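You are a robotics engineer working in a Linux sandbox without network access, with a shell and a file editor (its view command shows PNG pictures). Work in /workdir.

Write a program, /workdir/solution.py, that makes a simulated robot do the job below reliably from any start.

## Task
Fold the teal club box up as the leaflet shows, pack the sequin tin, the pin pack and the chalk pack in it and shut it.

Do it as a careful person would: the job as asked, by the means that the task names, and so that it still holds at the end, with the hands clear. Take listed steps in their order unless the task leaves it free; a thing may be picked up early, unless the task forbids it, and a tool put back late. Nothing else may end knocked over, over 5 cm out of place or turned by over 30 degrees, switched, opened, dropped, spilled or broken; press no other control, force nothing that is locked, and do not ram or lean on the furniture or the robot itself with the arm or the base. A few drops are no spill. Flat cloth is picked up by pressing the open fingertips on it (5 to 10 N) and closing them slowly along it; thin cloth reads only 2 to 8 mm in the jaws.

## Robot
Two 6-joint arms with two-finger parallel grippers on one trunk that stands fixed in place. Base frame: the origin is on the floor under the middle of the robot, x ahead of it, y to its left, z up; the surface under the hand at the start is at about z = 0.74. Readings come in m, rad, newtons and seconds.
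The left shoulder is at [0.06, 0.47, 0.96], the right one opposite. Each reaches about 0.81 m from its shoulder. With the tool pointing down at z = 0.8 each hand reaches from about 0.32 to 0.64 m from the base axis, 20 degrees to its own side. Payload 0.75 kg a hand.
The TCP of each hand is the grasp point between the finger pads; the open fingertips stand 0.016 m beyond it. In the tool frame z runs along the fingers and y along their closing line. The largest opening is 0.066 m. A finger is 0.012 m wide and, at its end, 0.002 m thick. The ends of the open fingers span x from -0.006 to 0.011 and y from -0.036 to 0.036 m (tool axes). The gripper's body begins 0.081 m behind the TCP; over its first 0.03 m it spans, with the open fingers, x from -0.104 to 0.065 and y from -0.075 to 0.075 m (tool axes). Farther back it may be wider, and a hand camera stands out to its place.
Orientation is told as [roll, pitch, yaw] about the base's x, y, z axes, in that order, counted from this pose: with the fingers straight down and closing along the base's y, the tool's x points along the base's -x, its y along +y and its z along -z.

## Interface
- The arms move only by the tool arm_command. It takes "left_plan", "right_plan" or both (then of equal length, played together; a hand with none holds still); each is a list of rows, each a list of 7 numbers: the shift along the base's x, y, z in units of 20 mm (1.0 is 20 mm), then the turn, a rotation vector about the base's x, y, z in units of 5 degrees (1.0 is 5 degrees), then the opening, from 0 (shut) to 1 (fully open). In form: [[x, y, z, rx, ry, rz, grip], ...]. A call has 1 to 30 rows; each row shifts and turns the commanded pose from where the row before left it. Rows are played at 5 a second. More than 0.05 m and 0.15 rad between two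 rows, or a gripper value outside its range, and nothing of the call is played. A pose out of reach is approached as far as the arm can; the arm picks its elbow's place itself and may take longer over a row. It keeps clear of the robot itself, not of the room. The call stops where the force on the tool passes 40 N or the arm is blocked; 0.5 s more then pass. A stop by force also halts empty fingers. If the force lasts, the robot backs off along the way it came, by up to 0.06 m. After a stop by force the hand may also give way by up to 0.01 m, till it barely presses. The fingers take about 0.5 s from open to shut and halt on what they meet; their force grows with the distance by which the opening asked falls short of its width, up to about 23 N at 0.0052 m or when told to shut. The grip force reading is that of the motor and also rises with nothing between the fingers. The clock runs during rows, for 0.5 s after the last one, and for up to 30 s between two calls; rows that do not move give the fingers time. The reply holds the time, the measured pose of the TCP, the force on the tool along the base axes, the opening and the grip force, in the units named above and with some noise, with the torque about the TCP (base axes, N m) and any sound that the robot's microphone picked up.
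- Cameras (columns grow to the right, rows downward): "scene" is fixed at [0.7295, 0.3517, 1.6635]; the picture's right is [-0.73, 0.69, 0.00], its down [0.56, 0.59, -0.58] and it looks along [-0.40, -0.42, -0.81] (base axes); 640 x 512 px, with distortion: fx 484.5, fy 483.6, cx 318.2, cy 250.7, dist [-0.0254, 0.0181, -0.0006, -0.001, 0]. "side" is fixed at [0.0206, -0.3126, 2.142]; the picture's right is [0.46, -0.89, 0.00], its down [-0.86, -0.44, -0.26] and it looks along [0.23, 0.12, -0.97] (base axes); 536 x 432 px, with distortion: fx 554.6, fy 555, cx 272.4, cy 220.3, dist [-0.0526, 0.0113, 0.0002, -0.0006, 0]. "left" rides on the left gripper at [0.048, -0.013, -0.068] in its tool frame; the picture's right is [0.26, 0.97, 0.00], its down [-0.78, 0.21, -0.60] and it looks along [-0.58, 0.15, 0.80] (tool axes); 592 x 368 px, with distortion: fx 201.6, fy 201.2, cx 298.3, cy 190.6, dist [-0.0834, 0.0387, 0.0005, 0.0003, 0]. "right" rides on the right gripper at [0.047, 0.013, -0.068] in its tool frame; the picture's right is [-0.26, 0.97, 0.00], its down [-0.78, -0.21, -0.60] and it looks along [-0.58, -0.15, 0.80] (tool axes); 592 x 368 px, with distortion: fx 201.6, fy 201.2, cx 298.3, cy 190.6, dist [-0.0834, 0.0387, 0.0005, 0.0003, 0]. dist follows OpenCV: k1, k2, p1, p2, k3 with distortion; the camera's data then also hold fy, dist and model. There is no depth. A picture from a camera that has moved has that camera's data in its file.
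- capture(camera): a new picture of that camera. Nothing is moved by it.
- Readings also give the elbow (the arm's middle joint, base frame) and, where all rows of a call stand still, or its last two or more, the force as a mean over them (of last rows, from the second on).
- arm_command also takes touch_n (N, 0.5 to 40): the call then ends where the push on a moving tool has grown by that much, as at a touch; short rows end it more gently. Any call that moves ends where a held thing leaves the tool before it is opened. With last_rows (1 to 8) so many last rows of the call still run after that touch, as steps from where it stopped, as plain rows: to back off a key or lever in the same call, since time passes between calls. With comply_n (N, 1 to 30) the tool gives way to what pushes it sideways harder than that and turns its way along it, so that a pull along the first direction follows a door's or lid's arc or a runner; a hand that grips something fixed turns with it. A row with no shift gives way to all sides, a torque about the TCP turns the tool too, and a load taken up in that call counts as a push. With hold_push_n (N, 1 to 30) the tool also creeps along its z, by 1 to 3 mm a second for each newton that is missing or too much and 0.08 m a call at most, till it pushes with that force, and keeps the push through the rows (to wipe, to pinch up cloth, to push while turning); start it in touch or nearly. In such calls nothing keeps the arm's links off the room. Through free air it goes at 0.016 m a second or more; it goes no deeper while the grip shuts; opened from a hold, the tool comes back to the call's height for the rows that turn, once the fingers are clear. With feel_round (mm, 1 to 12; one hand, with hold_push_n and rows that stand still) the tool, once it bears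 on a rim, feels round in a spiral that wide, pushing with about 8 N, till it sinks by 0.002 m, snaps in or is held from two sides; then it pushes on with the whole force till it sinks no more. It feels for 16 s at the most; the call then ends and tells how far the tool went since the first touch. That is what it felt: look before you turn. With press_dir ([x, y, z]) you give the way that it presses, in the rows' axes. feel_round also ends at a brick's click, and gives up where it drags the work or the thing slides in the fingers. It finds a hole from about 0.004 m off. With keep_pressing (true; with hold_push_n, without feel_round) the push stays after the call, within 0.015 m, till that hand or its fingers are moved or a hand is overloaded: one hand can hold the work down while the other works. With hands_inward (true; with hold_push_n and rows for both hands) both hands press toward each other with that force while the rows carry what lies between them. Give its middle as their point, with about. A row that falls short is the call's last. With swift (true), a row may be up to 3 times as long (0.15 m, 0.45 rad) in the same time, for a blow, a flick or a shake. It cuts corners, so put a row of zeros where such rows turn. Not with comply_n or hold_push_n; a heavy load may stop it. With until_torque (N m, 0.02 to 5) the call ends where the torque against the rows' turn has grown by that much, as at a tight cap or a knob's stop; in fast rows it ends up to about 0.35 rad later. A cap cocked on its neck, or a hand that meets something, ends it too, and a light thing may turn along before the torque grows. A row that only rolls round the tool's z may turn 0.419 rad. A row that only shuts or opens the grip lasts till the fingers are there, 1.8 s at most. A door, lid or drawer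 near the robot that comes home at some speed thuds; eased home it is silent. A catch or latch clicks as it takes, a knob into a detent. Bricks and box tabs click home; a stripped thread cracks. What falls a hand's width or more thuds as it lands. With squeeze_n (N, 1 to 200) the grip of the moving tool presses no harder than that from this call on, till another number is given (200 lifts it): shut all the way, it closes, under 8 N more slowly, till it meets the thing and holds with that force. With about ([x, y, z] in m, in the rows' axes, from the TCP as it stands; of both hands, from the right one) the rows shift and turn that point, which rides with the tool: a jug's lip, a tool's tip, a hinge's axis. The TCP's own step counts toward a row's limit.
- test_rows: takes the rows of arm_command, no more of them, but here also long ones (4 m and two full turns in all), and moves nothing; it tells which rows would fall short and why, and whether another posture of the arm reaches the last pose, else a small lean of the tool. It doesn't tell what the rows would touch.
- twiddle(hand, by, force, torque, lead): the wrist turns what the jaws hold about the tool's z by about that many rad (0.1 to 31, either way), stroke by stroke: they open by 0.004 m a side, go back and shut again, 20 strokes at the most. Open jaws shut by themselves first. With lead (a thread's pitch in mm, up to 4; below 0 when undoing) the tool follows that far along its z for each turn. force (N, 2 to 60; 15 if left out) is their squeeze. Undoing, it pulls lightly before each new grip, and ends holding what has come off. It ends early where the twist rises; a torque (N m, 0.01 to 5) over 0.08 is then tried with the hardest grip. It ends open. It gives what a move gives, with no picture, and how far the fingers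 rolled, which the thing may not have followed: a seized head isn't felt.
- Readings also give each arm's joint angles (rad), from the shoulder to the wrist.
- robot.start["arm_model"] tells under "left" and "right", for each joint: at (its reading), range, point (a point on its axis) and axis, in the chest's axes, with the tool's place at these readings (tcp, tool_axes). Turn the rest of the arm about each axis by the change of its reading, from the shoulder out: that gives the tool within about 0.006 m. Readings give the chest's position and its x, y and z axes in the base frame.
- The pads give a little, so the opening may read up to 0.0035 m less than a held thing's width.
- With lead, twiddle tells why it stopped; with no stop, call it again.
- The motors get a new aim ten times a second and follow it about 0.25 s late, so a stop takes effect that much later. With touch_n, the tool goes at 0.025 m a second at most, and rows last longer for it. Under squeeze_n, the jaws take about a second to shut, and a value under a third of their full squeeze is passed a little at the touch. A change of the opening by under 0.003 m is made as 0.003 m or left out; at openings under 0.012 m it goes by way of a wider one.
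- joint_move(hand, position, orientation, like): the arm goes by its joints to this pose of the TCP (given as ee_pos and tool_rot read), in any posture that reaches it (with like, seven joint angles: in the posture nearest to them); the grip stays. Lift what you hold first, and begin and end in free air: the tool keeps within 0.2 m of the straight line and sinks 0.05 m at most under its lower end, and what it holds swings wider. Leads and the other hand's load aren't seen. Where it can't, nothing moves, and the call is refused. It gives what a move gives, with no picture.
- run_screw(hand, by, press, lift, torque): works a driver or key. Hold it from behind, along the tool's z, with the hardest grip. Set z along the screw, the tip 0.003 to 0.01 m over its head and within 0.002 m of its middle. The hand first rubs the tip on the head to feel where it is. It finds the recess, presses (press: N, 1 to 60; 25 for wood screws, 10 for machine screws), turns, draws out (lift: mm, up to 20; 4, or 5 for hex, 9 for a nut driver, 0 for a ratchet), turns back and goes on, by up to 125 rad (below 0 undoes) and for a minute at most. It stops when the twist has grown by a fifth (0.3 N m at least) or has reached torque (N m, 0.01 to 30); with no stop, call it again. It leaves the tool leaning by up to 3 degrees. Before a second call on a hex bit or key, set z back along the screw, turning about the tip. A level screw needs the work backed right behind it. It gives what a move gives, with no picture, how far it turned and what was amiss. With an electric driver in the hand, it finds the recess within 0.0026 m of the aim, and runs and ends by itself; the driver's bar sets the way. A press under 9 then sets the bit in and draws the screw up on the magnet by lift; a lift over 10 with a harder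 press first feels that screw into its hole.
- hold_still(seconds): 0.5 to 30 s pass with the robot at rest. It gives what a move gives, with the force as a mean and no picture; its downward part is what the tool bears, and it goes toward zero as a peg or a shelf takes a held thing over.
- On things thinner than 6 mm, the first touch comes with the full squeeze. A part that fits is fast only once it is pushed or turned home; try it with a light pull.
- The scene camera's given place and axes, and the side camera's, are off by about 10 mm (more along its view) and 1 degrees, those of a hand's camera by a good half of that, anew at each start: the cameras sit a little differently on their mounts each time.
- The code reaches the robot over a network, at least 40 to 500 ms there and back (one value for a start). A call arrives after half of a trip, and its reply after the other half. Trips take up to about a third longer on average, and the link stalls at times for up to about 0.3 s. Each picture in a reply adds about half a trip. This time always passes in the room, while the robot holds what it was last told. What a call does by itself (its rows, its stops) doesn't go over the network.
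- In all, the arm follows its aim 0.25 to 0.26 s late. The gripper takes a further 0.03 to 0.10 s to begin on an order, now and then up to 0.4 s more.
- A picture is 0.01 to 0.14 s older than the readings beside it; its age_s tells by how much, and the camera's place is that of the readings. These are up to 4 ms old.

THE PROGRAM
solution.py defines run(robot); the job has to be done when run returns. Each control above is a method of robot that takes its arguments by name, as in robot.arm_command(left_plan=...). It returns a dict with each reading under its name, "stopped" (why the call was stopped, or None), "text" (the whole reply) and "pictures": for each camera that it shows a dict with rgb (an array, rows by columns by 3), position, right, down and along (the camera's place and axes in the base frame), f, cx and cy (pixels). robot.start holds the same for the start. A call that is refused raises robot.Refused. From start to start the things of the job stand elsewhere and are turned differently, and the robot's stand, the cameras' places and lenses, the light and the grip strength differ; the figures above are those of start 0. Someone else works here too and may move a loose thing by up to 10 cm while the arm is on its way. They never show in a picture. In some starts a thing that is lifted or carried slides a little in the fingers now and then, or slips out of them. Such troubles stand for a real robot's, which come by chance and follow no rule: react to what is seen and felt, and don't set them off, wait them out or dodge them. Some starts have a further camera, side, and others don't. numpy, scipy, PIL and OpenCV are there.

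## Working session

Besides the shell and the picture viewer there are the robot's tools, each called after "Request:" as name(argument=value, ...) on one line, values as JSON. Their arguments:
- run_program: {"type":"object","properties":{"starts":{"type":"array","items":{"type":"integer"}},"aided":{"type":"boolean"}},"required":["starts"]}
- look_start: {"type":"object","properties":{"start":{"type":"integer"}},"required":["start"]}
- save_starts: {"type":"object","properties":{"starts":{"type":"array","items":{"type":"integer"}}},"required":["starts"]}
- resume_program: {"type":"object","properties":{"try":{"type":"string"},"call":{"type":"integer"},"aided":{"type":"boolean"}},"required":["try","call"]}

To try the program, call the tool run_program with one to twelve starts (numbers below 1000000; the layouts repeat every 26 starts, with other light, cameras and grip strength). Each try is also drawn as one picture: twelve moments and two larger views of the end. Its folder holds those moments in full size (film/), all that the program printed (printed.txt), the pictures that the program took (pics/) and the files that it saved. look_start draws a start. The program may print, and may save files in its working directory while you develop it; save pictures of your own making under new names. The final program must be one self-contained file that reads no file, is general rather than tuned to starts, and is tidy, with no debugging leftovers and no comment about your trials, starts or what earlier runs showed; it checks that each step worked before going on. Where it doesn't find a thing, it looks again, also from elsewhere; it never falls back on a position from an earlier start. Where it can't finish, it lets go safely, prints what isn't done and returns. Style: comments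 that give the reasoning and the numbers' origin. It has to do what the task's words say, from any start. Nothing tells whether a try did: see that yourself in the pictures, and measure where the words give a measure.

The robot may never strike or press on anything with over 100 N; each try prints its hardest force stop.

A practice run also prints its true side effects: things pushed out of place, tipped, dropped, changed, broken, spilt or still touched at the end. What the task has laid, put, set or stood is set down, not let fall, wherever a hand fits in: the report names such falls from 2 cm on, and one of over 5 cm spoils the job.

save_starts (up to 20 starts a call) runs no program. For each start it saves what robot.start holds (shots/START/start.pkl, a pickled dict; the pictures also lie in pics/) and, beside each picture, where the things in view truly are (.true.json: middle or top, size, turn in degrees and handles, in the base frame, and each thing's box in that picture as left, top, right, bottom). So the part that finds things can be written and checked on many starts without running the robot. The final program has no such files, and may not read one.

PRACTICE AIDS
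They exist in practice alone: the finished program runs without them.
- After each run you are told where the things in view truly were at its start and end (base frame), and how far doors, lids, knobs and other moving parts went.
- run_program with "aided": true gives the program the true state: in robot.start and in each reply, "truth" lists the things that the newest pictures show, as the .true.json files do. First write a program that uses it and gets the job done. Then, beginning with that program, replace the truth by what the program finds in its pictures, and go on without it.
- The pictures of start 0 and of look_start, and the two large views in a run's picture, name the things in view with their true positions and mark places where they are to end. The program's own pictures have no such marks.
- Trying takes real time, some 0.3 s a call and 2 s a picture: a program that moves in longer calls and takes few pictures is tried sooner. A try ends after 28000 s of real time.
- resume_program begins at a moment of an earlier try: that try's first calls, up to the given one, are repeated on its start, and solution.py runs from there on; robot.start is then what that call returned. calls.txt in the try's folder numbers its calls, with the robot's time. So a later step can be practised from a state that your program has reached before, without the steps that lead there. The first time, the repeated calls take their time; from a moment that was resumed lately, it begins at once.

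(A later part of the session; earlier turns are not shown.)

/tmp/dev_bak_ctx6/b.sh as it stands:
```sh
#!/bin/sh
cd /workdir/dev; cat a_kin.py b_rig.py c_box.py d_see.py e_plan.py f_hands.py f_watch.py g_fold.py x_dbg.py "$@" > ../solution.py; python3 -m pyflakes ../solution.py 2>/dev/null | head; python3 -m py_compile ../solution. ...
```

```bash
cd /workdir/dev; ls -la; wc -l *.py; cat b.sh; cat dg.sh
```

```text
total 376
drwxr-xr-x 3 agent agent  4096 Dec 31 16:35 .
drwxr-xr-x 8 agent agent  4096 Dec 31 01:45 ..
-rw-r--r-- 1 agent agent  7687 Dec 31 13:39 a_kin.py
-rw-r--r-- 1 agent agent  1893 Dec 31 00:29 arms0.py
-rwxr-xr-x 1 agent agent   272 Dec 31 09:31 b.sh
-rw-r--r-- 1 agent agent  8704 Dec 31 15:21 b_rig.py
-rw-r--r-- 1 agent agent  1541 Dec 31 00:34 box0.py
-rw-r--r-- 1 agent agent  7165 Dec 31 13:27 c_box.py
-rw-r--r-- 1 agent agent  1117 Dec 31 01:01 cal1.py
-rw-r--r-- 1 agent agent  2010 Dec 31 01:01 cal2.py
-rw-r--r-- 1 agent agent   969 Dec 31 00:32 cam.py
-rw-r--r-- 1 agent agent 20812 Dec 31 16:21 d_see.py
-rw-r--r-- 1 agent agent  1383 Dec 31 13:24 data.py
-rwxr-xr-x 1 agent agent   398 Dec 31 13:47 dg.sh
-rw-r--r-- 1 agent agent  2948 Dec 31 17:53 dry.py
-rw-r--r-- 1 agent agent  9152 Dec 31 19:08 e_plan.py
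-rw-r--r-- 1 agent agent  1443 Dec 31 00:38 exp0.py
-rw-r--r-- 1 agent agent  6726 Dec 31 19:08 f_hands.py
-rw-r--r-- 1 agent agent  8464 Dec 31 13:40 f_watch.py
-rw-r--r-- 1 agent agent 21625 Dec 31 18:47 g_fold.py
-rw-r--r-- 1 agent agent  6654 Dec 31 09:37 g_move.py
-rw-r--r-- 1 agent agent  1545 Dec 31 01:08 grip1.py
-rw-r--r-- 1 agent agent  7326 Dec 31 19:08 h_pack.py
-rw-r--r-- 1 agent agent  7343 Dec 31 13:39 i_shut.py
-rw-r--r-- 1 agent agent  2169 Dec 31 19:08 j_job.py
-rw-r--r-- 1 agent agent   663 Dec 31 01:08 k1.py
-rw-r--r-- 1 agent agent  1941 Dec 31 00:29 kin.py
-rw-r--r-- 1 agent agent   432 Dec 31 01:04 lag1.py
-rw-r--r-- 1 agent agent  1010 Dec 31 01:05 lag2.py
-rw-r--r-- 1 agent agent   538 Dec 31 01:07 lag3.py
-rw-r--r-- 1 agent agent   719 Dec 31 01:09 lay.py
-rw-r--r-- 1 agent agent   751 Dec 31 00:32 mont.py
-rw-r--r-- 1 agent agent   387 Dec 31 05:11 o1.py
-rw-r--r-- 1 agent agent  1168 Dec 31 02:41 o_ear.py
-rw-r--r-- 1 agent agent  1027 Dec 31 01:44 o_map.py
-rw-r--r-- 1 agent agent  1256 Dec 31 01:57 o_map2.py
-rw-r--r-- 1 agent agent   640 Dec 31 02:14 o_map3.py
-rw-r--r-- 1 agent agent   493 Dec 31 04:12 o_rec.py
-rw-r--r-- 1 agent agent   926 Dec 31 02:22 o_stiff.py
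-rw-r--r-- 1 agent agent  1383 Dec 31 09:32 off.py
drwxr-xr-x 2 agent agent  4096 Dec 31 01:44 old
-rw-r--r-- 1 agent agent     0 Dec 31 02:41 out.txt
-rw-r--r-- 1 agent agent  3171 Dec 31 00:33 outl.py
-rw-r--r-- 1 agent agent  2437 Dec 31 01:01 outl_lib.py
-rw-r--r-- 1 agent agent     0 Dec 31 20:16 queue.txt
-rw-r--r-- 1 agent agent   108 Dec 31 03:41 t5.py
-rw-r--r-- 1 agent agent  3608 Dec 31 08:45 t6.py
-rw-r--r-- 1 agent agent  4776 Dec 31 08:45 t6_shut.py
-rw-r--r-- 1 agent agent  3608 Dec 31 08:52 t6_tuck.py
-rw-r--r-- 1 agent agent  1587 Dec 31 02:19 t7.py
-rw-r--r-- 1 agent agent    64 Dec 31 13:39 t_all.py
-rw-r--r-- 1 agent agent   584 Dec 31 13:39 t_job.py
-rw-r--r-- 1 agent agent  2557 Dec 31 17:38 t_pry.py
-rw-r--r-- 1 agent agent   591 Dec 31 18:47 t_roll.py
-rw-r--r-- 1 agent agent   712 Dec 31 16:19 t_roll2.py
-rw-r--r-- 1 agent agent   961 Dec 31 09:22 t_survey.py
-rw-r--r-- 1 agent agent   532 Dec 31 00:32 util.py
-rw-r--r-- 1 agent agent   446 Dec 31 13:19 v1.py
-rw-r--r-- 1 agent agent   887 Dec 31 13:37 v10.py
-rw-r--r-- 1 agent agent   508 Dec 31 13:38 v11.py
-rw-r--r-- 1 agent agent   522 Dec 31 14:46 v12.py
-rw-r--r-- 1 agent agent   401 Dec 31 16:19 v13.py
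-rw-r--r-- 1 agent agent   609 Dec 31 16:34 v14.py
-rw-r--r-- 1 agent agent   449 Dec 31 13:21 v2.py
-rw-r--r-- 1 agent agent   992 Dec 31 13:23 v3.py
-rw-r--r-- 1 agent agent   780 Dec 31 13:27 v4.py
-rw-r--r-- 1 agent agent   912 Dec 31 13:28 v5.py
-rw-r--r-- 1 agent agent   717 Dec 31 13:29 v6.py
-rw-r--r-- 1 agent agent  1099 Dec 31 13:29 v7.py
-rw-r--r-- 1 agent agent  1637 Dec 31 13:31 v8.py
-rw-r--r-- 1 agent agent  1266 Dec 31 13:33 v9.py
-rw-r--r-- 1 agent agent  6035 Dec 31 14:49 x_dbg.py
   166 a_kin.py
    35 arms0.py
   174 b_rig.py
    19 box0.py
   148 c_box.py
    20 cal1.py
    38 cal2.py
    16 cam.py
   353 d_see.py
    27 data.py
    50 dry.py
   187 e_plan.py
    23 exp0.py
   127 f_hands.py
   158 f_watch.py
   360 g_fold.py
   137 g_move.py
    20 grip1.py
   134 h_pack.py
   141 i_shut.py
    59 j_job.py
    15 k1.py
    36 kin.py
    10 lag1.py
    19 lag2.py
    13 lag3.py
    11 lay.py
    15 mont.py
     5 o1.py
    18 o_ear.py
    15 o_map.py
    20 o_map2.py
    11 o_map3.py
    11 o_rec.py
    16 o_stiff.py
    18 off.py
    55 outl.py
    40 outl_lib.py
     4 t5.py
    47 t6.py
    66 t6_shut.py
    47 t6_tuck.py
    20 t7.py
     1 t_all.py
    11 t_job.py
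    35 t_pry.py
    10 t_roll.py
    11 t_roll2.py
    12 t_survey.py
    11 util.py
    11 v1.py
    15 v10.py
     9 v11.py
     9 v12.py
     8 v13.py
    10 v14.py
    10 v2.py
    18 v3.py
    11 v4.py
    14 v5.py
    15 v6.py
    17 v7.py
    21 v8.py
    16 v9.py
    72 x_dbg.py
  3251 total
#!/bin/sh
cd /workdir/dev; cat a_kin.py b_rig.py c_box.py d_see.py e_plan.py f_hands.py f_watch.py g_move.py g_fold.py h_pack.py i_shut.py j_job.py x_dbg.py "$@" > ../solution.py; python3 -m pyflakes ../solution.py 2>/dev/null | head; python3 -m py_compile ../solution.py
#!/bin/sh
# digest: dg.sh RUN
for d in /workdir/runs/$1_start*; do echo "## ${d##*_}: $(grep -c '^box' $d/out.txt) looks, $(grep '^===' $d/out.txt | tail -1)"; grep -h "^STOP\|^SETBACK\|^TROUBLE\|^DONE\|Error\|^REFUSED\|^lost\|^pinched\|^grip" $d/out.txt | cut -c1-${2:-100} | sed 's/ tip .*//; s/The call was stopped//' | uniq -c | awk '{$1=($1>1?$1"x":""); printf "%s;", $0} END{print ""}'; done
```

```bash
cd /workdir/dev; cat g_fold.py
```

```text
# ---------------------------------------------------------------- folding

CREASE_TORQUE = 1.3     # N m that it takes to turn a crease, for each metre of its length
PRY = 16                # N against a cut edge: a lift by friction needs thrice the crease's 4 N, and the joints take up some
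BEHIND_FRONT = [('base', x, y) for x in (-25, 0, 25) for y in (30, 55)]     # where a hand holds the box for work on that wall
LOCKED = {'front': 90, 'top': 82, 'inner': 98, 'right side': 89, 'left side': 89, 'right front ear': 90, 'left front ear': 90}


def crease_force(box, crease, point):
    """The push square to the card with which a fingertip at that point keeps a crease turning."""
    parent, spot, away, _ = PANELS[crease]
    length = np.ptp(OUTLINES[crease] @ away[::-1])
    lever = np.cross(np.cross(box.away(crease), box.inward(crease)), point - box.at(parent, *spot))
    return lever * CREASE_TORQUE * length / (lever @ lever)


def prying_ways(box, crease, edge, top, push, held=None):
    """A flat panel leaves no gap for a finger. So the fingertip pushes against its cut edge and lifts it by friction.
    The push goes toward the place where the blank is held, or the blank would turn about that."""
    foot, out = box.at(*edge, -1.5), box.away(crease)
    aside = ZERO if held is None else ((held - foot) / ((foot - held) @ out) + out) * vec(1, 1, 0)
    down = Way(box, foot + out * .008 + UP * .06, FULL_OPENING).by(-UP * .055)
    touch = down.onward().by(-UP * .005, force=-UP * 4, rows=2).to(foot, -out * 4 - UP * 4, step=.003)
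    for forward, downward, rows in (7, 4, 2), (7, 11, 3), (push, 11, 2), (push, 4, 3):
        touch.to(force=(aside - out) * forward - UP * downward, rows=rows)
    lift = touch.onward()
    for angle in steps(0, top, top / 14):
        bent = box.changed({crease: angle})
        point = bent.at(*edge, -1.5)
        lift.to(point, crease_force(bent, crease, point) * min(1, .6 + angle / 10) + (aside - bent.away(crease)) * push, box=bent)
    lift.to(rows=3)
    off = lift.onward().by(bent.away(crease) * .008, force=ZERO, rows=3)
    return [down, touch, lift, off.to(foot + out * .008 + UP * (point - foot)[2])]


def sweeping_way(box, crease, edge, top, tilt):
    """The pad goes under a raised edge and carries it round; past upright the fingertip presses on the card's face."""
    rest, out = box.state[crease], box.changed({crease: 0}).away(crease)
    rim, down = box.at(*edge, -1.5), leaning(-out, tilt)
    under = min(rim[2] - TABLE - MM, .014)
    way = Way(box, rim + out * .01 + UP * .015, FULL_OPENING).to(rim + out * .008 + down * under, step=.008)
    way.to(rim + down * under, step=.003)
    for angle in steps(rest, top, 4.5):
        bent = box.changed({crease: angle})
        rim = bent.at(*edge, -1.5)
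        point = rim + (down if angle < 90 - tilt else -bent.away(crease)) * np.interp(angle, [50, 80], [under, .014])
        turning = crease_force(bent, crease, rim if angle < 90 - tilt else point)
        way.to(point, turning - bent.away(crease) * norm(turning) * np.interp(angle, [20, 60], [1.5, 0]), box=bent)
    return way


def easing_way(way, rest, crease, away=UP * .04):
    """Back along a sweep till the crease is at rest, so that the panel doesn't snap back, and then up."""
    back = way.onward()
    for box, point in list(zip(way.boxes, way.points))[::-3]:
        if box.state[crease] > rest - 25:
            back.to(point, ZERO, box=box, step=.02)
    return back.by(away, step=.02)


def ear_ways(box, ear, top, grip=None):
    """A fingertip goes round an ear's upright crease and back. It pushes low down and far out, and sinks all the while:
    higher up, or rising, it would turn the side wall instead. The way stands back by as much as the grip's finger
    sticks out toward the ear."""
    _, (x, y), _, _ = PANELS[ear]
    rest = box.state[ear]

    def tip(angle, height):
        bent = box.changed({ear: angle})
        point = bent.at(ear, np.sign(x) * 95, y + np.sign(y) * np.interp(angle, [30, 90], [42, 37]), -1.5)
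        if grip:
            point = point - bent.inward(ear) * (FINGER_CORNERS * vec(1, grip.finger, 1) @ grip.axes.T @ bent.inward(ear)).max()
        return vec(*point[:2], TABLE + height)

    def opening(angle):
        # The other finger has to come down inside the ear, however far out that stands.
        return np.interp(angle, [-20, 30], [FULL_OPENING, .04])

    way = Way(box, tip(rest - 30, .09), opening(rest - 15)).by(-UP * .04, step=.015).to(tip(rest - 15, .016))
    for angle in steps(rest - 8, top, 8):
        point, bent = tip(angle, np.interp(angle, [70, top], [.016, .012])), box.changed({ear: angle})
        way.to(point, crease_force(bent, ear, point) * (angle > rest), opening(angle), box.changed({ear: max(angle, rest)}))
    back = way.onward()
    for angle in steps(top, 50, 20)[1:]:
        back.to(tip(angle, np.interp(angle, [80, top], [.007, .012])), ZERO, box=box.changed({ear: max(angle, 80)}), step=.02)
    return [way, back.by(UP * .08, step=.02)]


def rolled(box, angle):
    """The box with its front wall upright and the inner wall turned over it by that angle, on its two creases."""
    top = min(angle * .6, 90)
    return box.changed({'front': 89, 'top': top, 'inner': angle - top})


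def rolling_way(box):
    """The leading fingertip pushes the front wall upright and turns the inner wall over and down, while the other one
    comes down outside the front wall. It begins close to the two creases, where its lever on the lower one is a third
    longer than on the upper one: if the upper one took all the turn, the tabs would stay too high for their slots."""
    def tip(bent):
        return bent.at('inner', 0, np.interp(bent.state['top'] + bent.state['inner'], [75, 115], [-153, -165]), -1.5)

    along, forward, _ = box.axes.T
    rest, uprights = box.state['top'] + box.state['inner'], [box.changed({'front': a}) for a in steps(box.state['front'] - 8, 88, 5)]
    if rest < 45:
        way = Way(box, tip(box) - forward * .035 + UP * .05, .05).by(-UP * .05)
        for bent in uprights:
            way.to(tip(bent), crease_force(bent, 'front', tip(bent)) * (bent.state['front'] > box.state['front']), box=bent)
    else:
        # An inner wall that has been rolled before would curl up under that push. So the hand tilts, and the outer
        # fingertip pushes on the front wall itself.
        def leading(bent, tilt):
            return bent.at('front', 0, -119, -1.5) + spin(along * rad(tilt)) @ forward * np.interp(tilt, [0, 42], [.036, .064])

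        way, rest = Way(box, leading(box, 42) - forward * .022 + UP * .06, .064, turn=along * rad(42)).by(-UP * .06), 125
        for bent in uprights:
            way.to(leading(bent, 42), forward * 5 * (bent.state['front'] > box.state['front']), box=bent)
        for tilt in steps(42, 0, 6):
            way.to(leading(bent, tilt), forward * 3, np.interp(tilt, [0, 42], [.036, .064]), turn=along * rad(tilt))
    outside = rolled(box, 0).at('front', 0, -110, -1.5)
    for angle in steps(rest, 148, 7):
        bent = rolled(box, angle)
        force = crease_force(bent, 'inner', tip(bent)) * (UP if angle > 90 else .75)
        way.to(tip(bent), force, np.interp(angle, [105, 125], [.05, (tip(bent) - outside) @ forward + .004]), bent)
    return way.to(vec(*way.points[-1][:2], TABLE + .012), ZERO, step=.004)


def straddling_way(box):
    """The open jaws come down round the double wall where that already stands."""
    return Way(box, box.at('base', 0, -51, 80), .044).by(-UP * .0695)


def raising_way(box, x):
    """The pad wedges under the lid's far end, where the flap leans out, and carries it up; the hand tilts over with it.
    The two creases share the turn, but the back wall's has the longer lever and takes most of it."""
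    out, way = box.axes[:, 1], None
    for angle in steps(box.state['back'], 92, 3):
        bent = box.changed({'back': angle, 'lid': max(box.state['lid'], min(angle * .6, 8 + angle * .1))})
        tilt, rim = np.interp(angle, [10, 80], [35, 50]), bent.at('lid', x, 284, -1.5)
        steep = angle + bent.state['lid'] > 90 - tilt
        point = rim + (-bent.away('lid') if steep else leaning(-out, tilt)) * np.clip((rim[2] - TABLE - .01) * .6, 0, .026)
        force = crease_force(bent, 'back', point if steep else rim) - bent.away('lid') * np.interp(angle, [8, 24], [6, 0])
        if not way:
            way = Way(box, point + out * .05 + UP * .05, FULL_OPENING).to(point + out * (.012 + .5 * (rim - point)[2]) + UP * .003)
            way.to(point, -out * 6 * (angle < 8), step=.004).to(rows=3)
        way.to(point, force, box=bent, turn=-box.axes[:, 0] * rad(tilt - 35))
    return way


class Folder(Mover):

    def fold(self, stage, least, step, expected, failure, also=lambda: True):
        """Repeats a step, with the box at that stage's pose, till the creases stay at their least angles."""
        def brought_step():
            self.bring(self.stage_pose(stage) + self.nudge, 1 if self.setbacks or stage != self.stage else 2.5)
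            self.stage = stage
            step()
        self.nudge = vec(0, 0, 0)
        self.until(lambda: also() and all(self.box.state[crease] >= angle for crease, angle in least.items()),
                   brought_step, expected, failure, 7)

    def stroke(self, crease, edges, spots, top, pried=None, push=PRY, press=0):
        """Strokes a panel up to the top angle by one of the edges, with the other hand on one of the spots."""
        box, tilt, pried, push = self.box, 8, pried or crease, push + 2 * min(self.setbacks, 2)
        out, workers, edge_of = box.changed({crease: 0}).away(crease), [], {}
        flat = box.at(*edges[0], -1.5)[2] < box.changed({pried: 0, crease: 0}).at(*edges[0], -1.5)[2] + .005
        for edge in edges:
            sweep = sweeping_way(box.changed({pried: 14}) if flat else box, crease, edge, top, tilt)
            ways = prying_ways(box, pried, edge, 40, push) * int(flat) + [sweep, easing_way(sweep, top * .6, crease)]
            for arm in self.arms.values():
                workers += rated(pad_grips(arm, out, tilt), ways, self.obstacles())
            edge_of |= {grip: edge for grip in workers if grip.ways is ways}

        def fit(worker, holder):
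            # A push that is out of line with the hold needs friction that is then missing for the lift.
            line = worker.ways[0].points[0] - holder.ways[0].points[-1]
            return -(np.cross(line, out)[2] / (line @ out) / .22) ** 2
        worker, holder = self.pair_up(workers, spots, fit)
        sweep, ease = worker.ways[-2:]
        self.approach(worker)
        shift = self.pry(worker, prying_ways(box, pried, edge_of[worker], 40, push, holder.ways[0].points[-1]), out) if flat else ZERO
        self.follow(worker, sweep.to(force=sweep.forces[-1] + unit(sweep.forces[-1]) * press, rows=3), shift)
        # A crease sets better for being held.
        self.take(self.robot.hold_still(seconds=4))
        say(self, 'dwell', worker, [crease])
        self.follow(worker, ease, shift)
        self.box = box.changed({crease: .62 * (top - 10)})

    def pry(self, grip, ways, out):
        """Pries an edge up and returns how far from its expected place the fingertip found it."""
        down, touch, lift, off = ways
        self.follow(grip, down)
        miss = self.follow(grip, touch)
        say(self, 'touch', grip)
        if miss[2] < -.003:
            # No table here, so its edge may be what the fingertip met. For another try the card shall stick out over it.
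            miss[2], self.nudge, self.stage = 0, self.nudge * .5 - vec(.016, 0, 0), None
        shift = out * (miss @ out) + UP * miss[2]
        if norm(shift) > .015 or self.follow(grip, lift, shift) @ out < -.012:
            raise Trouble('the fingertip slipped over the edge')
        say(self, 'lift', grip)
        self.follow(grip, off, shift)
        return shift

    def fold_side(self, side):
        wall, sign = side + ' side', 1 if side == 'right' else -1
        edges = [(wall, 134.5 * sign, y) for y in (-55, -28, 0, 28, 55)]
        spots = [('base', x * sign, y) for x in (-45, -10) for y in (-50, -25, 0, 25, 50)]
        self.fold('sides', {wall: 81}, lambda: self.stroke(wall, edges, spots, 154, press=8),
                  {wall: 86, side + ' front ear': -15, side + ' back ear': -15}, f'the {wall} does not stay up')

    def square_side(self, side):
        """Pushes a side wall in till its ears stop it. Friction in the crease leaves it wherever other work has pushed
        it out to, up to some 15 degrees."""
        wall, sign, workers = side + ' side', 1 if side == 'right' else -1, []
        out = self.box.axes[:, 0] * sign
        for y in (-45, 0, 45):
            first, last = (self.box.changed({wall: angle}).at(wall, sign * 124, y, -1.5) for angle in (self.box.state[wall] - 15, 93))
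            push = Way(self.box, first + UP * .05, .03).by(-UP * .05).to(last, -out * 4, step=.004).to(rows=2)
            back = push.onward().to(first, ZERO, step=.004).by(UP * .05, step=.02)
            for arm in self.arms.values():
                workers += rated(pad_grips(arm, out, 8, range(-40, 41, 10)), [push, back], self.obstacles())
        worker, _ = self.pair_up(workers, [('base', x, y) for x in (-35, 0, 35) for y in (-30, 10, 50)])
        self.approach(worker)
        for way in worker.ways:
            self.follow(worker, way)
            say(self, 'square', worker, [wall])

    def push_ear(self, ear, top):
        box, workers = self.box, []
        ways = ear_ways(box, ear, top)
        across, along = (unit(box.changed({ear: angle}).inward(ear) * vec(1, 1, 0)) for angle in (0, 90))
        for arm in self.arms.values():
            grips = [Grip(arm, tool_axes(leaning(across, 13) + along * np.tan(rad(lean)), -(across + along * .4) * finger),
                          finger, -abs(lean - 32) * .012) for lean in (0, 10, 20, 32, 40, 46) for finger in (1, -1)]
            workers += rated(grips, ways, self.obstacles())
        spots = [('base', x, y) for x in (-35, 0, 35) for y in (-45, 0, 45)] + [('back', 0, 105), ('front', 0, -105)]
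        worker, _ = self.pair_up(workers, spots, lambda _, grip: -(norm(grip.ways[0].points[-1] - ways[0].points[-1]) / .25) ** 2)
        worker.ways = ear_ways(box, ear, top, worker)
        self.approach(worker)
        self.follow(worker, worker.ways[0])
        self.take(self.robot.hold_still(seconds=2))
        say(self, 'ear', worker, [ear, PANELS[ear][0]])
        self.follow(worker, worker.ways[1])
        self.box = box.changed({ear: .62 * (top - 10)})

    def fold_ear(self, ear):
        """A back ear that sprang outward would push the back wall open. A front ear is better left a little outward: the
        front wall will carry it in, and the inner wall has to come down inside it."""
        top, rest, least = (160, 93, 86) if 'back' in ear else (144, 80, 68)
        self.fold('front', {ear: least}, lambda: self.push_ear(ear, top), {ear: rest, PANELS[ear][0]: 75}, f'the {ear} does not stay in')

    def pinch_front(self, ways):
        """Gets the jaws round the front wall and the inner wall, shuts them, and returns where it felt the two to be."""
        box, forward = self.box, self.box.axes[:, 1]
        worker, _ = self.pair_up(rated(pad_grips(self.front_hand, forward, 0), ways, self.obstacles()), BEHIND_FRONT)
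        arm, middle = worker.arm, Grip(worker.arm, worker.axes)
        self.approach(worker)
        for way in ways:
            self.follow(worker, way)
            say(self, 'roll', worker, ['front', 'top', 'inner'])
        self.jaws(arm, 0)
        # The tabs meet the floor 20 degrees short of their slots, and wedge there unless the hand lifts a little.
        for lift, pull in (3, 0), (6, 0), (8, 10), (8, 20):
            self.follow(middle, Way(box, middle.tip()).to(force=UP * lift - forward * pull, rows=3).to(rows=4))
            say(self, 'pinched %.1f' % (arm.opening * 1e3), middle, ['front', 'top', 'inner'])
            if arm.opening < 3 * CARD + .002:
                break
        if abs(arm.opening - 3 * CARD) > .003:
            raise Trouble('the inner wall does not close on the front wall')
        # Let go now, the inner wall would spring off the slots. So the inner finger alone holds it to the ears and drags
        # it down, till the tabs are in the slots or at least caught in their mouths.
        drag = Way(box, worker.tip()).to(force=-forward * 17, rows=3).to(opening=.02, rows=3)
        self.follow(worker, drag.to(force=-forward * 17 - UP * 20, rows=6).to(rows=3))
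        say(self, 'dragged', worker, ['front', 'top', 'inner'])
        wall = worker.tip() - forward * 1.5 * CARD
        off = Way(box, middle.tip(), .02, drag.forces[-1]).to(force=ZERO, rows=3)
        self.follow(middle, off.to(wall + UP * .003, opening=.024, rows=2).by(UP * .07, step=.02))
        say(self, 'left', middle, ['front', 'top', 'inner'])
        self.box = rolled(box, 180)
        return vec(*wall[:2], TABLE + .052)

    def press_front(self, top, clicks):
        """Presses on the double wall's top till the microphone has heard that many clicks. The fingertips lie across it if
        they can, so as to bear on its highest part, over the inner wall. The other hand stays where it is: till the tabs
        are in their slots, a jolt would make the wall spring open."""
        (along, forward, _), arm, holder = self.box.axes.T, self.front_hand, self.lid_hand
        spot = top + forward * .0025
        down = Way(self.box, spot + UP * .04).to(spot + UP * .006).to(spot, rows=2)
        grips = [Grip(arm, tool_axes(leaning(along, lean), along * way), 0, -abs(lean) * .02)
                 for lean in (-20, -10, 0, 10, 20) for way in (1, -1)] + [Grip(arm, arm.pose(arm.q)[1], 0, -2)]
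        grips = rated(grips, [down, down.onward().to(force=-UP * 27)], self.obstacles())
        for grip in grips:
            grip.merit += crowding(arm_gap(holder.balls(holder.q, 0), grip.swept)) - .2 * norm(grip.path(down).q[0] - arm.q)
        presser = best(grips, 'the top of the front wall')
        log('presser', len(grips), presser.merit, presser.bias)
        self.approach(presser)
        self.settle(arm, 1.5 * MM)
        self.follow(presser, down)
        for force in 16, 22, 27:
            if self.clicks < clicks:
                down = down.onward().to(force=-UP * force, rows=3).to(rows=3)
                self.follow(presser, down)
                say(self, 'pressed %d' % force, presser, ['front', 'top', 'inner'])
        self.follow(presser, down.onward().by(UP * .002, force=ZERO, rows=2).by(UP * .04))

    def fold_front(self):
        def stands():
            return self.box.state['front'] > 80

        def lock():
            if stands():
                top = self.pinch_front([straddling_way(self.box)])
            else:
                # With the sides leaning out, the ears slip inside the inner wall and jam it.
                low = [side for side in ('right', 'left') if self.box.state[side + ' side'] < 87]
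                for side in low:
                    self.square_side(side)
                if low:
                    self.look({side + ' side': 87 for side in low})
                top = self.pinch_front([rolling_way(self.box)])
            if self.clicks < both_tabs:
                self.press_front(top, both_tabs)
        both_tabs = self.clicks + 2
        # A harder push than 12 N on its edge would buckle the inner wall at its own crease.
        self.fold('front', {'front': 30}, lambda: self.stroke('front', [('inner', 0, -182.5)], BEHIND_FRONT, 100, 'top', 12),
                  {'front': 51, 'top': 9, 'inner': 0}, 'the front wall does not stay up')
        self.fold('front', {}, lock, LOCKED, 'the front wall is not locked', lambda: stands() and self.clicks >= both_tabs)
        self.box = self.box.changed(LOCKED)

    def fold_wing(self, side):
        wing, sign = side + ' wing', 1 if side == 'right' else -1
        edges = [(wing, 121 * sign, y) for y in (190, 210, 230, 250)]
        spots = [('lid', x * sign, y) for x in (-45, -10, 15) for y in (165, 190, 215, 240)]
        self.fold('lid', {wing: 80}, lambda: self.stroke(wing, edges, spots, 146), {wing: 87}, f'the {wing} does not stay up')

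    def fold_flap(self):
        """The lid has no catch. The flap is creased only so far that it will press on the front wall from inside and
        hold the lid shut by friction."""
        edges = [('flap', x, 322) for x in (-40, -20, 0, 20, 40)]
        spots = [('lid', x, y) for x in (-60, -40, -20, 0, 20, 40, 60) for y in (165, 185)]
        self.fold('lid', {'flap': 48}, lambda: self.stroke('flap', edges, spots, 112), {'flap': 64}, 'the flap does not stay up')

    def lift_lid(self):
        out, workers = self.box.axes[:, 1], []
        for x in (-12, 0, 12):
            sweep = raising_way(self.box, x)
            workers += rated(pad_grips(self.lid_hand, out, 35), [sweep, easing_way(sweep, 50, 'back', out * .06)], self.obstacles())
        worker, _ = self.pair_up(workers, [('base', x, y) for x in (-45, -25, 0, 25, 45) for y in (-40, -20, 0)])
        sweep, ease = worker.ways
        self.approach(worker)
        self.follow(worker, sweep)
        self.take(self.robot.hold_still(seconds=4))
        say(self, 'back', worker, ['back', 'lid'])
        self.follow(worker, ease)
        self.box = self.box.changed({'back': 34, 'lid': 5, 'flap': 56})

    def fold_back(self):
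        self.fold('lid', {'back': 24}, self.lift_lid, {'back': 34, 'lid': 5, 'flap': 56}, 'the back wall does not stay up')
```

```bash
cd /workdir/dev; cat h_pack.py j_job.py f_hands.py
```

```text
# ---------------------------------------------------------------- packing

SQUEEZE = 9     # N; light cartons are spoilt by a hard grip
# Where the things go in the box (mm), long sides along x. This leaves room for the fingers, the wings and the flap.
PLACES = {'sequin tin': (-38, 22), 'pin pack': (33, 26), 'chalk pack': (0, -28)}


class Packer(Folder):

    def item_grips(self, arm, item, lean, yaws, opening):
        """Grips across an item's width, leaning along its length, with the fingertips 5 mm over its floor."""
        foot = vec(*item.pose[:2], item.floor + .005)
        way = Way(self.box, foot + UP * .08, opening).to(foot + UP * .02).to(foot, step=.005)
        grips = [Grip(arm, tool_axes(leaning(level(yaw), lean), level(yaw + 90)), 0, -abs(lean) * .012) for yaw in yaws]
        return rated(grips, [way], self.obstacles(item.name))

    def carrying_grips(self, item, goals):
        """The best grips to take an item and to set it down, and at which of the goals. The lean is the same in both."""
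        choices, width = [], item.size[1]
        self.room.free_spots.append(item.pose[:2])
        turns = range(0, 360, 20 if item.round and item.floor == TABLE else 180)
        for arm, lean in product(self.arms.values(), range(-40, 41, 10)):
            picks = self.item_grips(arm, item, lean, item.pose[2] + vec(*turns), FULL_OPENING if item.floor == TABLE else width + .01)
            for goal in goals if picks else ():
                places = self.item_grips(arm, goal, lean, goal.pose[2] + vec(0, 180), width + .008)
                choices += [(pick, place, goal) for pick, place in product(picks, places)]
        if not choices:
            raise Trouble(f'no hand can take the {item.name} to its place')
        return max(choices, key=lambda choice: choice[0].merit + choice[1].merit)

    def carry(self, name, goals):
        """Takes an item to one of the goals. It is looked at once more from just above, as it may have been moved."""
        self.let_go()
        for _ in range(6):
            item = self.search(name)
            pick, place, goal = self.carrying_grips(item, goals)
            arm, width = pick.arm, item.size[1]
            self.approach(pick)
            self.settle(arm)
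            del self.items[name]
            self.notice([self.view(arm.name)])
            if name in self.items and item.offset(self.items[name]) < .003:
                break
        else:
            raise Trouble(f'the {name} is not where it was seen')
        if self.follow(pick, pick.ways[0])[2] > .005:
            raise Trouble(f'the fingers do not get round the {name}')
        self.jaws(arm, 0, squeeze_n=SQUEEZE)
        self.jaws(arm, 0)
        say(self, 'grip %s %.1f %.1f' % (name, arm.opening * 1e3, self.reply[arm.name + '_finger_force']), pick)
        del self.items[name]
        if abs(arm.opening - width) > .006:
            raise Trouble(f'the {name} is not gripped across its width')
        here, axes = arm.pose(arm.q)
        arm.load = (item.corners() - here) @ axes
        try:
            self.follow(pick, Way(self.box, pick.ways[0].points[-1], width).by(UP * .02, step=.005).by(UP * .06))
            self.view(arm.name)  # DEBUG
            self.set_down(place, goal)
        except Trouble:
            if arm.load is not None and arm.opening > width - .008:
                self.set_down(pick, item, True)
            raise

    def set_down(self, grip, goal, anyhow=False):
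        arm, width, (top, *_, foot) = grip.arm, goal.size[1], grip.ways[0].points
        if norm(arm.tip() - top) > .02:
            if anyhow:
                self.go(arm, arm.postures(vec(*arm.tip()[:2], max(arm.tip()[2], top[2])), arm.pose(arm.q)[1], 0), width)
            if arm_gap(self.other(arm).balls(self.other(arm).q, FULL_OPENING), grip.swept) < .05:
                self.park(self.other(arm))
            self.go(arm, arm.postures(top, grip.axes, 0), width)
        self.settle(arm)
        if arm.opening < width - .008:
            raise Trouble(f'the {goal.name} slipped out of the fingers')
        if goal.floor > TABLE and not anyhow:
            self.confirm(arm)
        down = Way(self.box, top, width).to(foot + UP * .02).to(foot, step=.004).to(force=-UP * 3, rows=2).to(rows=2)
        miss = self.follow(grip, down)
        say(self, 'down', grip)
        if miss[2] > .009 and not anyhow:
            raise Trouble(f'the {goal.name} does not reach the floor')
        arm.load = None
        self.jaws(arm, width + .008)
        self.follow(grip, Way(self.box, grip.tip(), width + .008).to(foot + UP * .025, step=.006).to(top))
        self.jaws(arm, FULL_OPENING, squeeze_n=ANY_SQUEEZE)
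        self.notice([self.view(arm.name)])

    def set_aside(self, name, wanted, boxes):
        """Puts an item on bare table near the wanted place and clear of the boxes."""
        item, others = self.search(name), self.obstacles(name)
        spots = np.array(list(product(steps(.36, .58, .01), steps(-.62, .62, .01), [TABLE])))
        gaps = [box.distance(spots) - .07 for box in boxes] + [other.distance(spots) - .065 for other in others]
        spots = spots[(np.min(gaps, axis=0) > 0) & self.bare(spots, item)]
        if not len(spots):
            raise Trouble(f'there is no room for the {name}')
        spots = spots[np.argsort(norm(spots - wanted, axis=1))[:21:10]]
        self.carry(name, [Item(name, (*spot[:2], yaw)) for spot in spots for yaw in (0, 30, -30)])

    def clear_table(self):
        """Finds the items and takes them out of the way of the flat blank and of the hands that work round it."""
        for name in SIZES:
            self.search(name)
        poses = [self.stage_pose(stage) for stage in ('sides', 'front', 'lid')]
        boxes = [self.box.changed(dict(zip(POSE, pose))) for pose in poses[:2]] + self.underway(poses[0])[::2]
        for name in SIZES:
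            def clear():
                corners = self.search(name).corners()
                return min(box.distance(corners).min() - (.028 if box in boxes[:2] else .014) for box in boxes) > 0
            self.until(clear, lambda: self.set_aside(name, self.items[name].middle, boxes), {}, f'the {name} is in the way')

    def place_of(self, name):
        x, y = PLACES[name]
        return Item(name, (*self.box.at('base', x if self.lid_left else -x, y)[:2], self.box.pose[2]), TABLE + CARD)

    def packed(self, name, leeway):
        """Whether an item lies in the box, that near to its place and with room round it for the wings and the flap."""
        item = self.search(name)
        x, y, _ = ((item.corners() - self.box.middle) @ self.box.axes).T / MM
        return (np.abs(x).max() < 77 and -65 < y.min() and y.max() < 76 and item.floor > TABLE
                and item.offset(self.place_of(name)) < leeway)

    def pack(self, name, leeway):
        def step():
            self.bring(self.stage_pose('shut'), 1 if self.setbacks else 2)
            item = self.search(name)
            try:
                self.carrying_grips(item, [self.place_of(name)])
            except Trouble:
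                self.set_aside(name, vec(.42, np.copysign(.36, item.pose[1]), TABLE), [self.box])
            self.carry(name, [self.place_of(name)])
        self.until(lambda: self.packed(name, leeway), step, {}, f'the {name} is not in the box', 5)


# ---------------------------------------------------------------- the job

class Job(Shutter):

    def fold_box(self):
        """The leaflet's steps. The wings and the flap are creased before the back wall is raised, since only a lid that
        lies on the table can be held while they are."""
        sides = ('right', 'left') if self.lid_left else ('left', 'right')
        for side in sides:
            self.fold_side(side)
        mark(self, 'sides')
        for end, side in product(('back', 'front'), sides):
            self.fold_ear(f'{side} {end} ear')
        mark(self, 'ears')
        self.fold_front()
        mark(self, 'front')
        for side in sides:
            self.fold_ear(f'{side} back ear')
        self.fold_flap()
        for side in sides:
            self.fold_wing(side)
        mark(self, 'wings')
        self.fold_back()
        mark(self, 'back')

    def pack_all(self):
        """Packs the items in the task's order, each within 20 mm of its place if that can be done, so as to leave room
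        for the next. A second round makes sure that they all lie inside."""
        for name in SIZES:
            with suppress(Trouble):
                self.pack(name, .02)
        for name in SIZES:
            self.pack(name, np.inf)

    def finish(self):
        """Takes the hands away, and makes sure that the lid stays shut by itself."""
        self.park()
        self.take(self.robot.hold_still(seconds=8))
        self.look(SHUT)
        self.shut()
        self.park()


def run(robot):
    job = Job(robot)
    work = [('finding the box', job.survey), ('making room for the box', job.clear_table), ('folding the box', job.fold_box),
            ('packing it', job.pack_all), ('shutting it', job.shut), ('checking that it stays shut', job.finish)]
    for number, (_, step) in enumerate(work):
        try:
            step()
        except Trouble as trouble:
            print(f'Gave up: {trouble}. Not done: {", ".join(name for name, _ in work[number:])}.')
            job.withdraw()
            with suppress(Trouble):
                job.park()
            return
    print('The box is folded, packed and shut.')


# ---------------------------------------------------------------- the hands at work

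HOLD = 22           # N on the card: the table's friction then takes most of the other hand's push
SLIDE = 14          # N on the card for sliding it
ANY_SQUEEZE = 200   # lifts the limit on the grip
TABLE_FRICTION = .44
TILTS = 15, 28, 40  # degrees; a fingertip that leans further skids when it presses


class Hands(Rig):
    """Both arms with what is known of the things on the table."""

    def __init__(self, robot):
        super().__init__(robot)
        self.box = None
        self.room, self.items = Room(), {}
        self.holds = {}     # for a hand that presses on the box: its grip

    def obstacles(self, but=None):
        return [self.room] + [item for name, item in self.items.items() if name != but and item.floor == TABLE]

    def clearance(self, arm, path):
        """Row by row, how far a path keeps from everything else."""
        balls, other = arm.balls(path.q, path.opening), self.other(arm)
        gaps = [bench_gap(balls), thing_gap(balls, self.obstacles()), balls[..., 2] - TABLE - BALL_RADII]
        if self.box:
            gaps.append(box_gap(balls, self.box))
        gap = np.minimum(np.min(gaps, axis=(0, 2)), arm_gap(balls, other.balls(other.q, other.opening)) - .01)
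        if arm.load is not None:
            points = arm.point(path.q[:, None], arm.load)
            for distance in [thing.distance(points) for thing in [self.box, *self.obstacles()]] + [points[..., 2] - TABLE]:
                gap = np.minimum(gap, distance.min(1))
        return gap

    def home(self, arm):
        """High and to the hand's own side, out of the other hand's and the cameras' way."""
        return arm.postures(vec(.33, -.40, .93) * arm.mirror, DOWN, 0)

    def route(self, arm, goal, opening):
        """The shortest of some ways round that keeps 25 mm from everything, or else as far as its two ends do."""
        def raised(q, rise, back):
            place, axes = arm.pose(q)
            return arm.solve(place + UP * rise + unit((arm.shoulder - place) * vec(1, 1, 0)) * back, axes)

        start, home = arm.goal.q[-1], self.home(arm)
        detours = [[[]] + [[via] for via in (raised(q, rise, back) for rise in (.04, .09, .15, .21) for back in (0, .06))
                           if joint_room(via) > -.1] for q in (start, goal)]
        routes = [[start, *out, *middle, *back, goal] for out in detours[0] for back in detours[1] for middle in ([], [home])]
        paths = sorted((sum((swing(a, b, opening) for a, b in zip(r[1:], r[2:])), swing(r[0], r[1], opening))
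                        for r in routes), key=len)
        wanted = min(.025, self.clearance(arm, Path([start, goal], opening)).min() - .002)
        gaps = []
        for path in paths:
            gaps.append(self.clearance(arm, path).min())
            if gaps[-1] >= wanted:
                return path
        log('tight route', arm.name, max(gaps) * 1e3, wanted * 1e3)
        if max(gaps) < min(.004, wanted - .01):
            raise Trouble(f'the {arm.name} arm has no free way')
        return paths[np.argmax(gaps)]

    def go(self, arm, goal, opening):
        """Takes an arm through free air to a posture."""
        arm.trim = np.zeros(6)
        for _ in range(3):
            if self.play({arm: self.route(arm, goal, opening)}):
                return arm.learn_aim()
        raise Trouble(f'the {arm.name} arm was stopped on its way')

    def park(self, *arms):
        for arm in arms or self.arms.values():
            self.let_go(arm)
            if np.abs(arm.goal.q[-1] - self.home(arm)).max() > .01:
                self.go(arm, self.home(arm), arm.goal.opening[-1])

    def approach(self, grip):
        """Brings the hand to the start of its first way; the other hand makes room if it has to."""
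        first, other = grip.path(grip.ways[0])[:1], self.other(grip.arm)
        if other not in self.holds and arm_gap(other.balls(other.q, other.opening), grip.swept) < .05:
            self.park(other)
        self.go(grip.arm, first.q[0], first.opening[0])

    def follow(self, grip, way, shift=ZERO):
        """Follows a way and returns how far from its end the fingertip is left. A hand that presses down pushes back."""
        paths = {grip.arm: grip.path(way, shift)[1:]}
        for arm, hold in self.holds.items():
            if hold and arm is not grip.arm:
                forces = -UP * HOLD - np.array(way.forces[1:]) * vec(.5, .5, 0)
                paths[arm] = Path(np.repeat(arm.goal.q, len(forces), 0), 0., arm.torques(arm.goal.q, forces))
        if not self.play(paths):
            if grip.arm.load is not None or 'left the tool' not in str(self.reply['stopped']):
                raise Trouble(f'the {grip.arm.name} hand was stopped')
            # Card that has brushed both fingers counts as a held thing, and its leaving stops the call; nothing is amiss.
            row = max(norm(np.array(way.points) + shift - grip.tip(), axis=1).argmin(), 1)
            if row < len(way.points) - 1:
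                return self.follow(grip, way.piece(row, len(way.points)), shift)
        return grip.tip() - way.points[-1] - shift

    def holding_grips(self, spots, arms, meanwhile):
        """All grips with which a hand can press on one of the spots (panel, x, y) of the box that lie flat."""
        found = []
        for arm, spot in product(arms, spots):
            point = self.box.at(*spot) + UP * CARD / 2
            if point[2] < TABLE + .008:
                point[2] = TABLE + CARD
                way = Way(self.box, point + UP * .07).to(point + UP * .004, step=.015).to(point).to(force=-UP * HOLD, rows=3)
                found += rated(tip_grips(arm, point, TILTS), [way], self.obstacles(), TIPS, meanwhile)
        return found

    def let_go(self, *arms):
        for arm in arms or self.arms.values():
            grip = self.holds.pop(arm, None)
            if grip:
                self.play({arm: grip.path(Way(self.box, arm.tip()).by(UP * .002).by(UP * .066, step=.02))})

    def withdraw(self):
        """After a step has broken off, each hand that is near something opens a little and backs out along its fingers."""
        self.holds.clear()
        for arm in self.arms.values():
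            arm.load, opening = None, min(arm.opening + .012 * (arm.opening > .002), FULL_OPENING)
            self.jaws(arm, opening, squeeze_n=ANY_SQUEEZE)
            if self.clearance(arm, Path(arm.q, opening))[0] < .02:
                place, axes = arm.pose(arm.q)
                out = place + steps(0, .07, .01)[:, None] * unit(UP * .5 - axes[:, 2])
                self.play({arm: Path(arm.solve(out, np.broadcast_to(axes, (len(out), 3, 3))), opening)})
```

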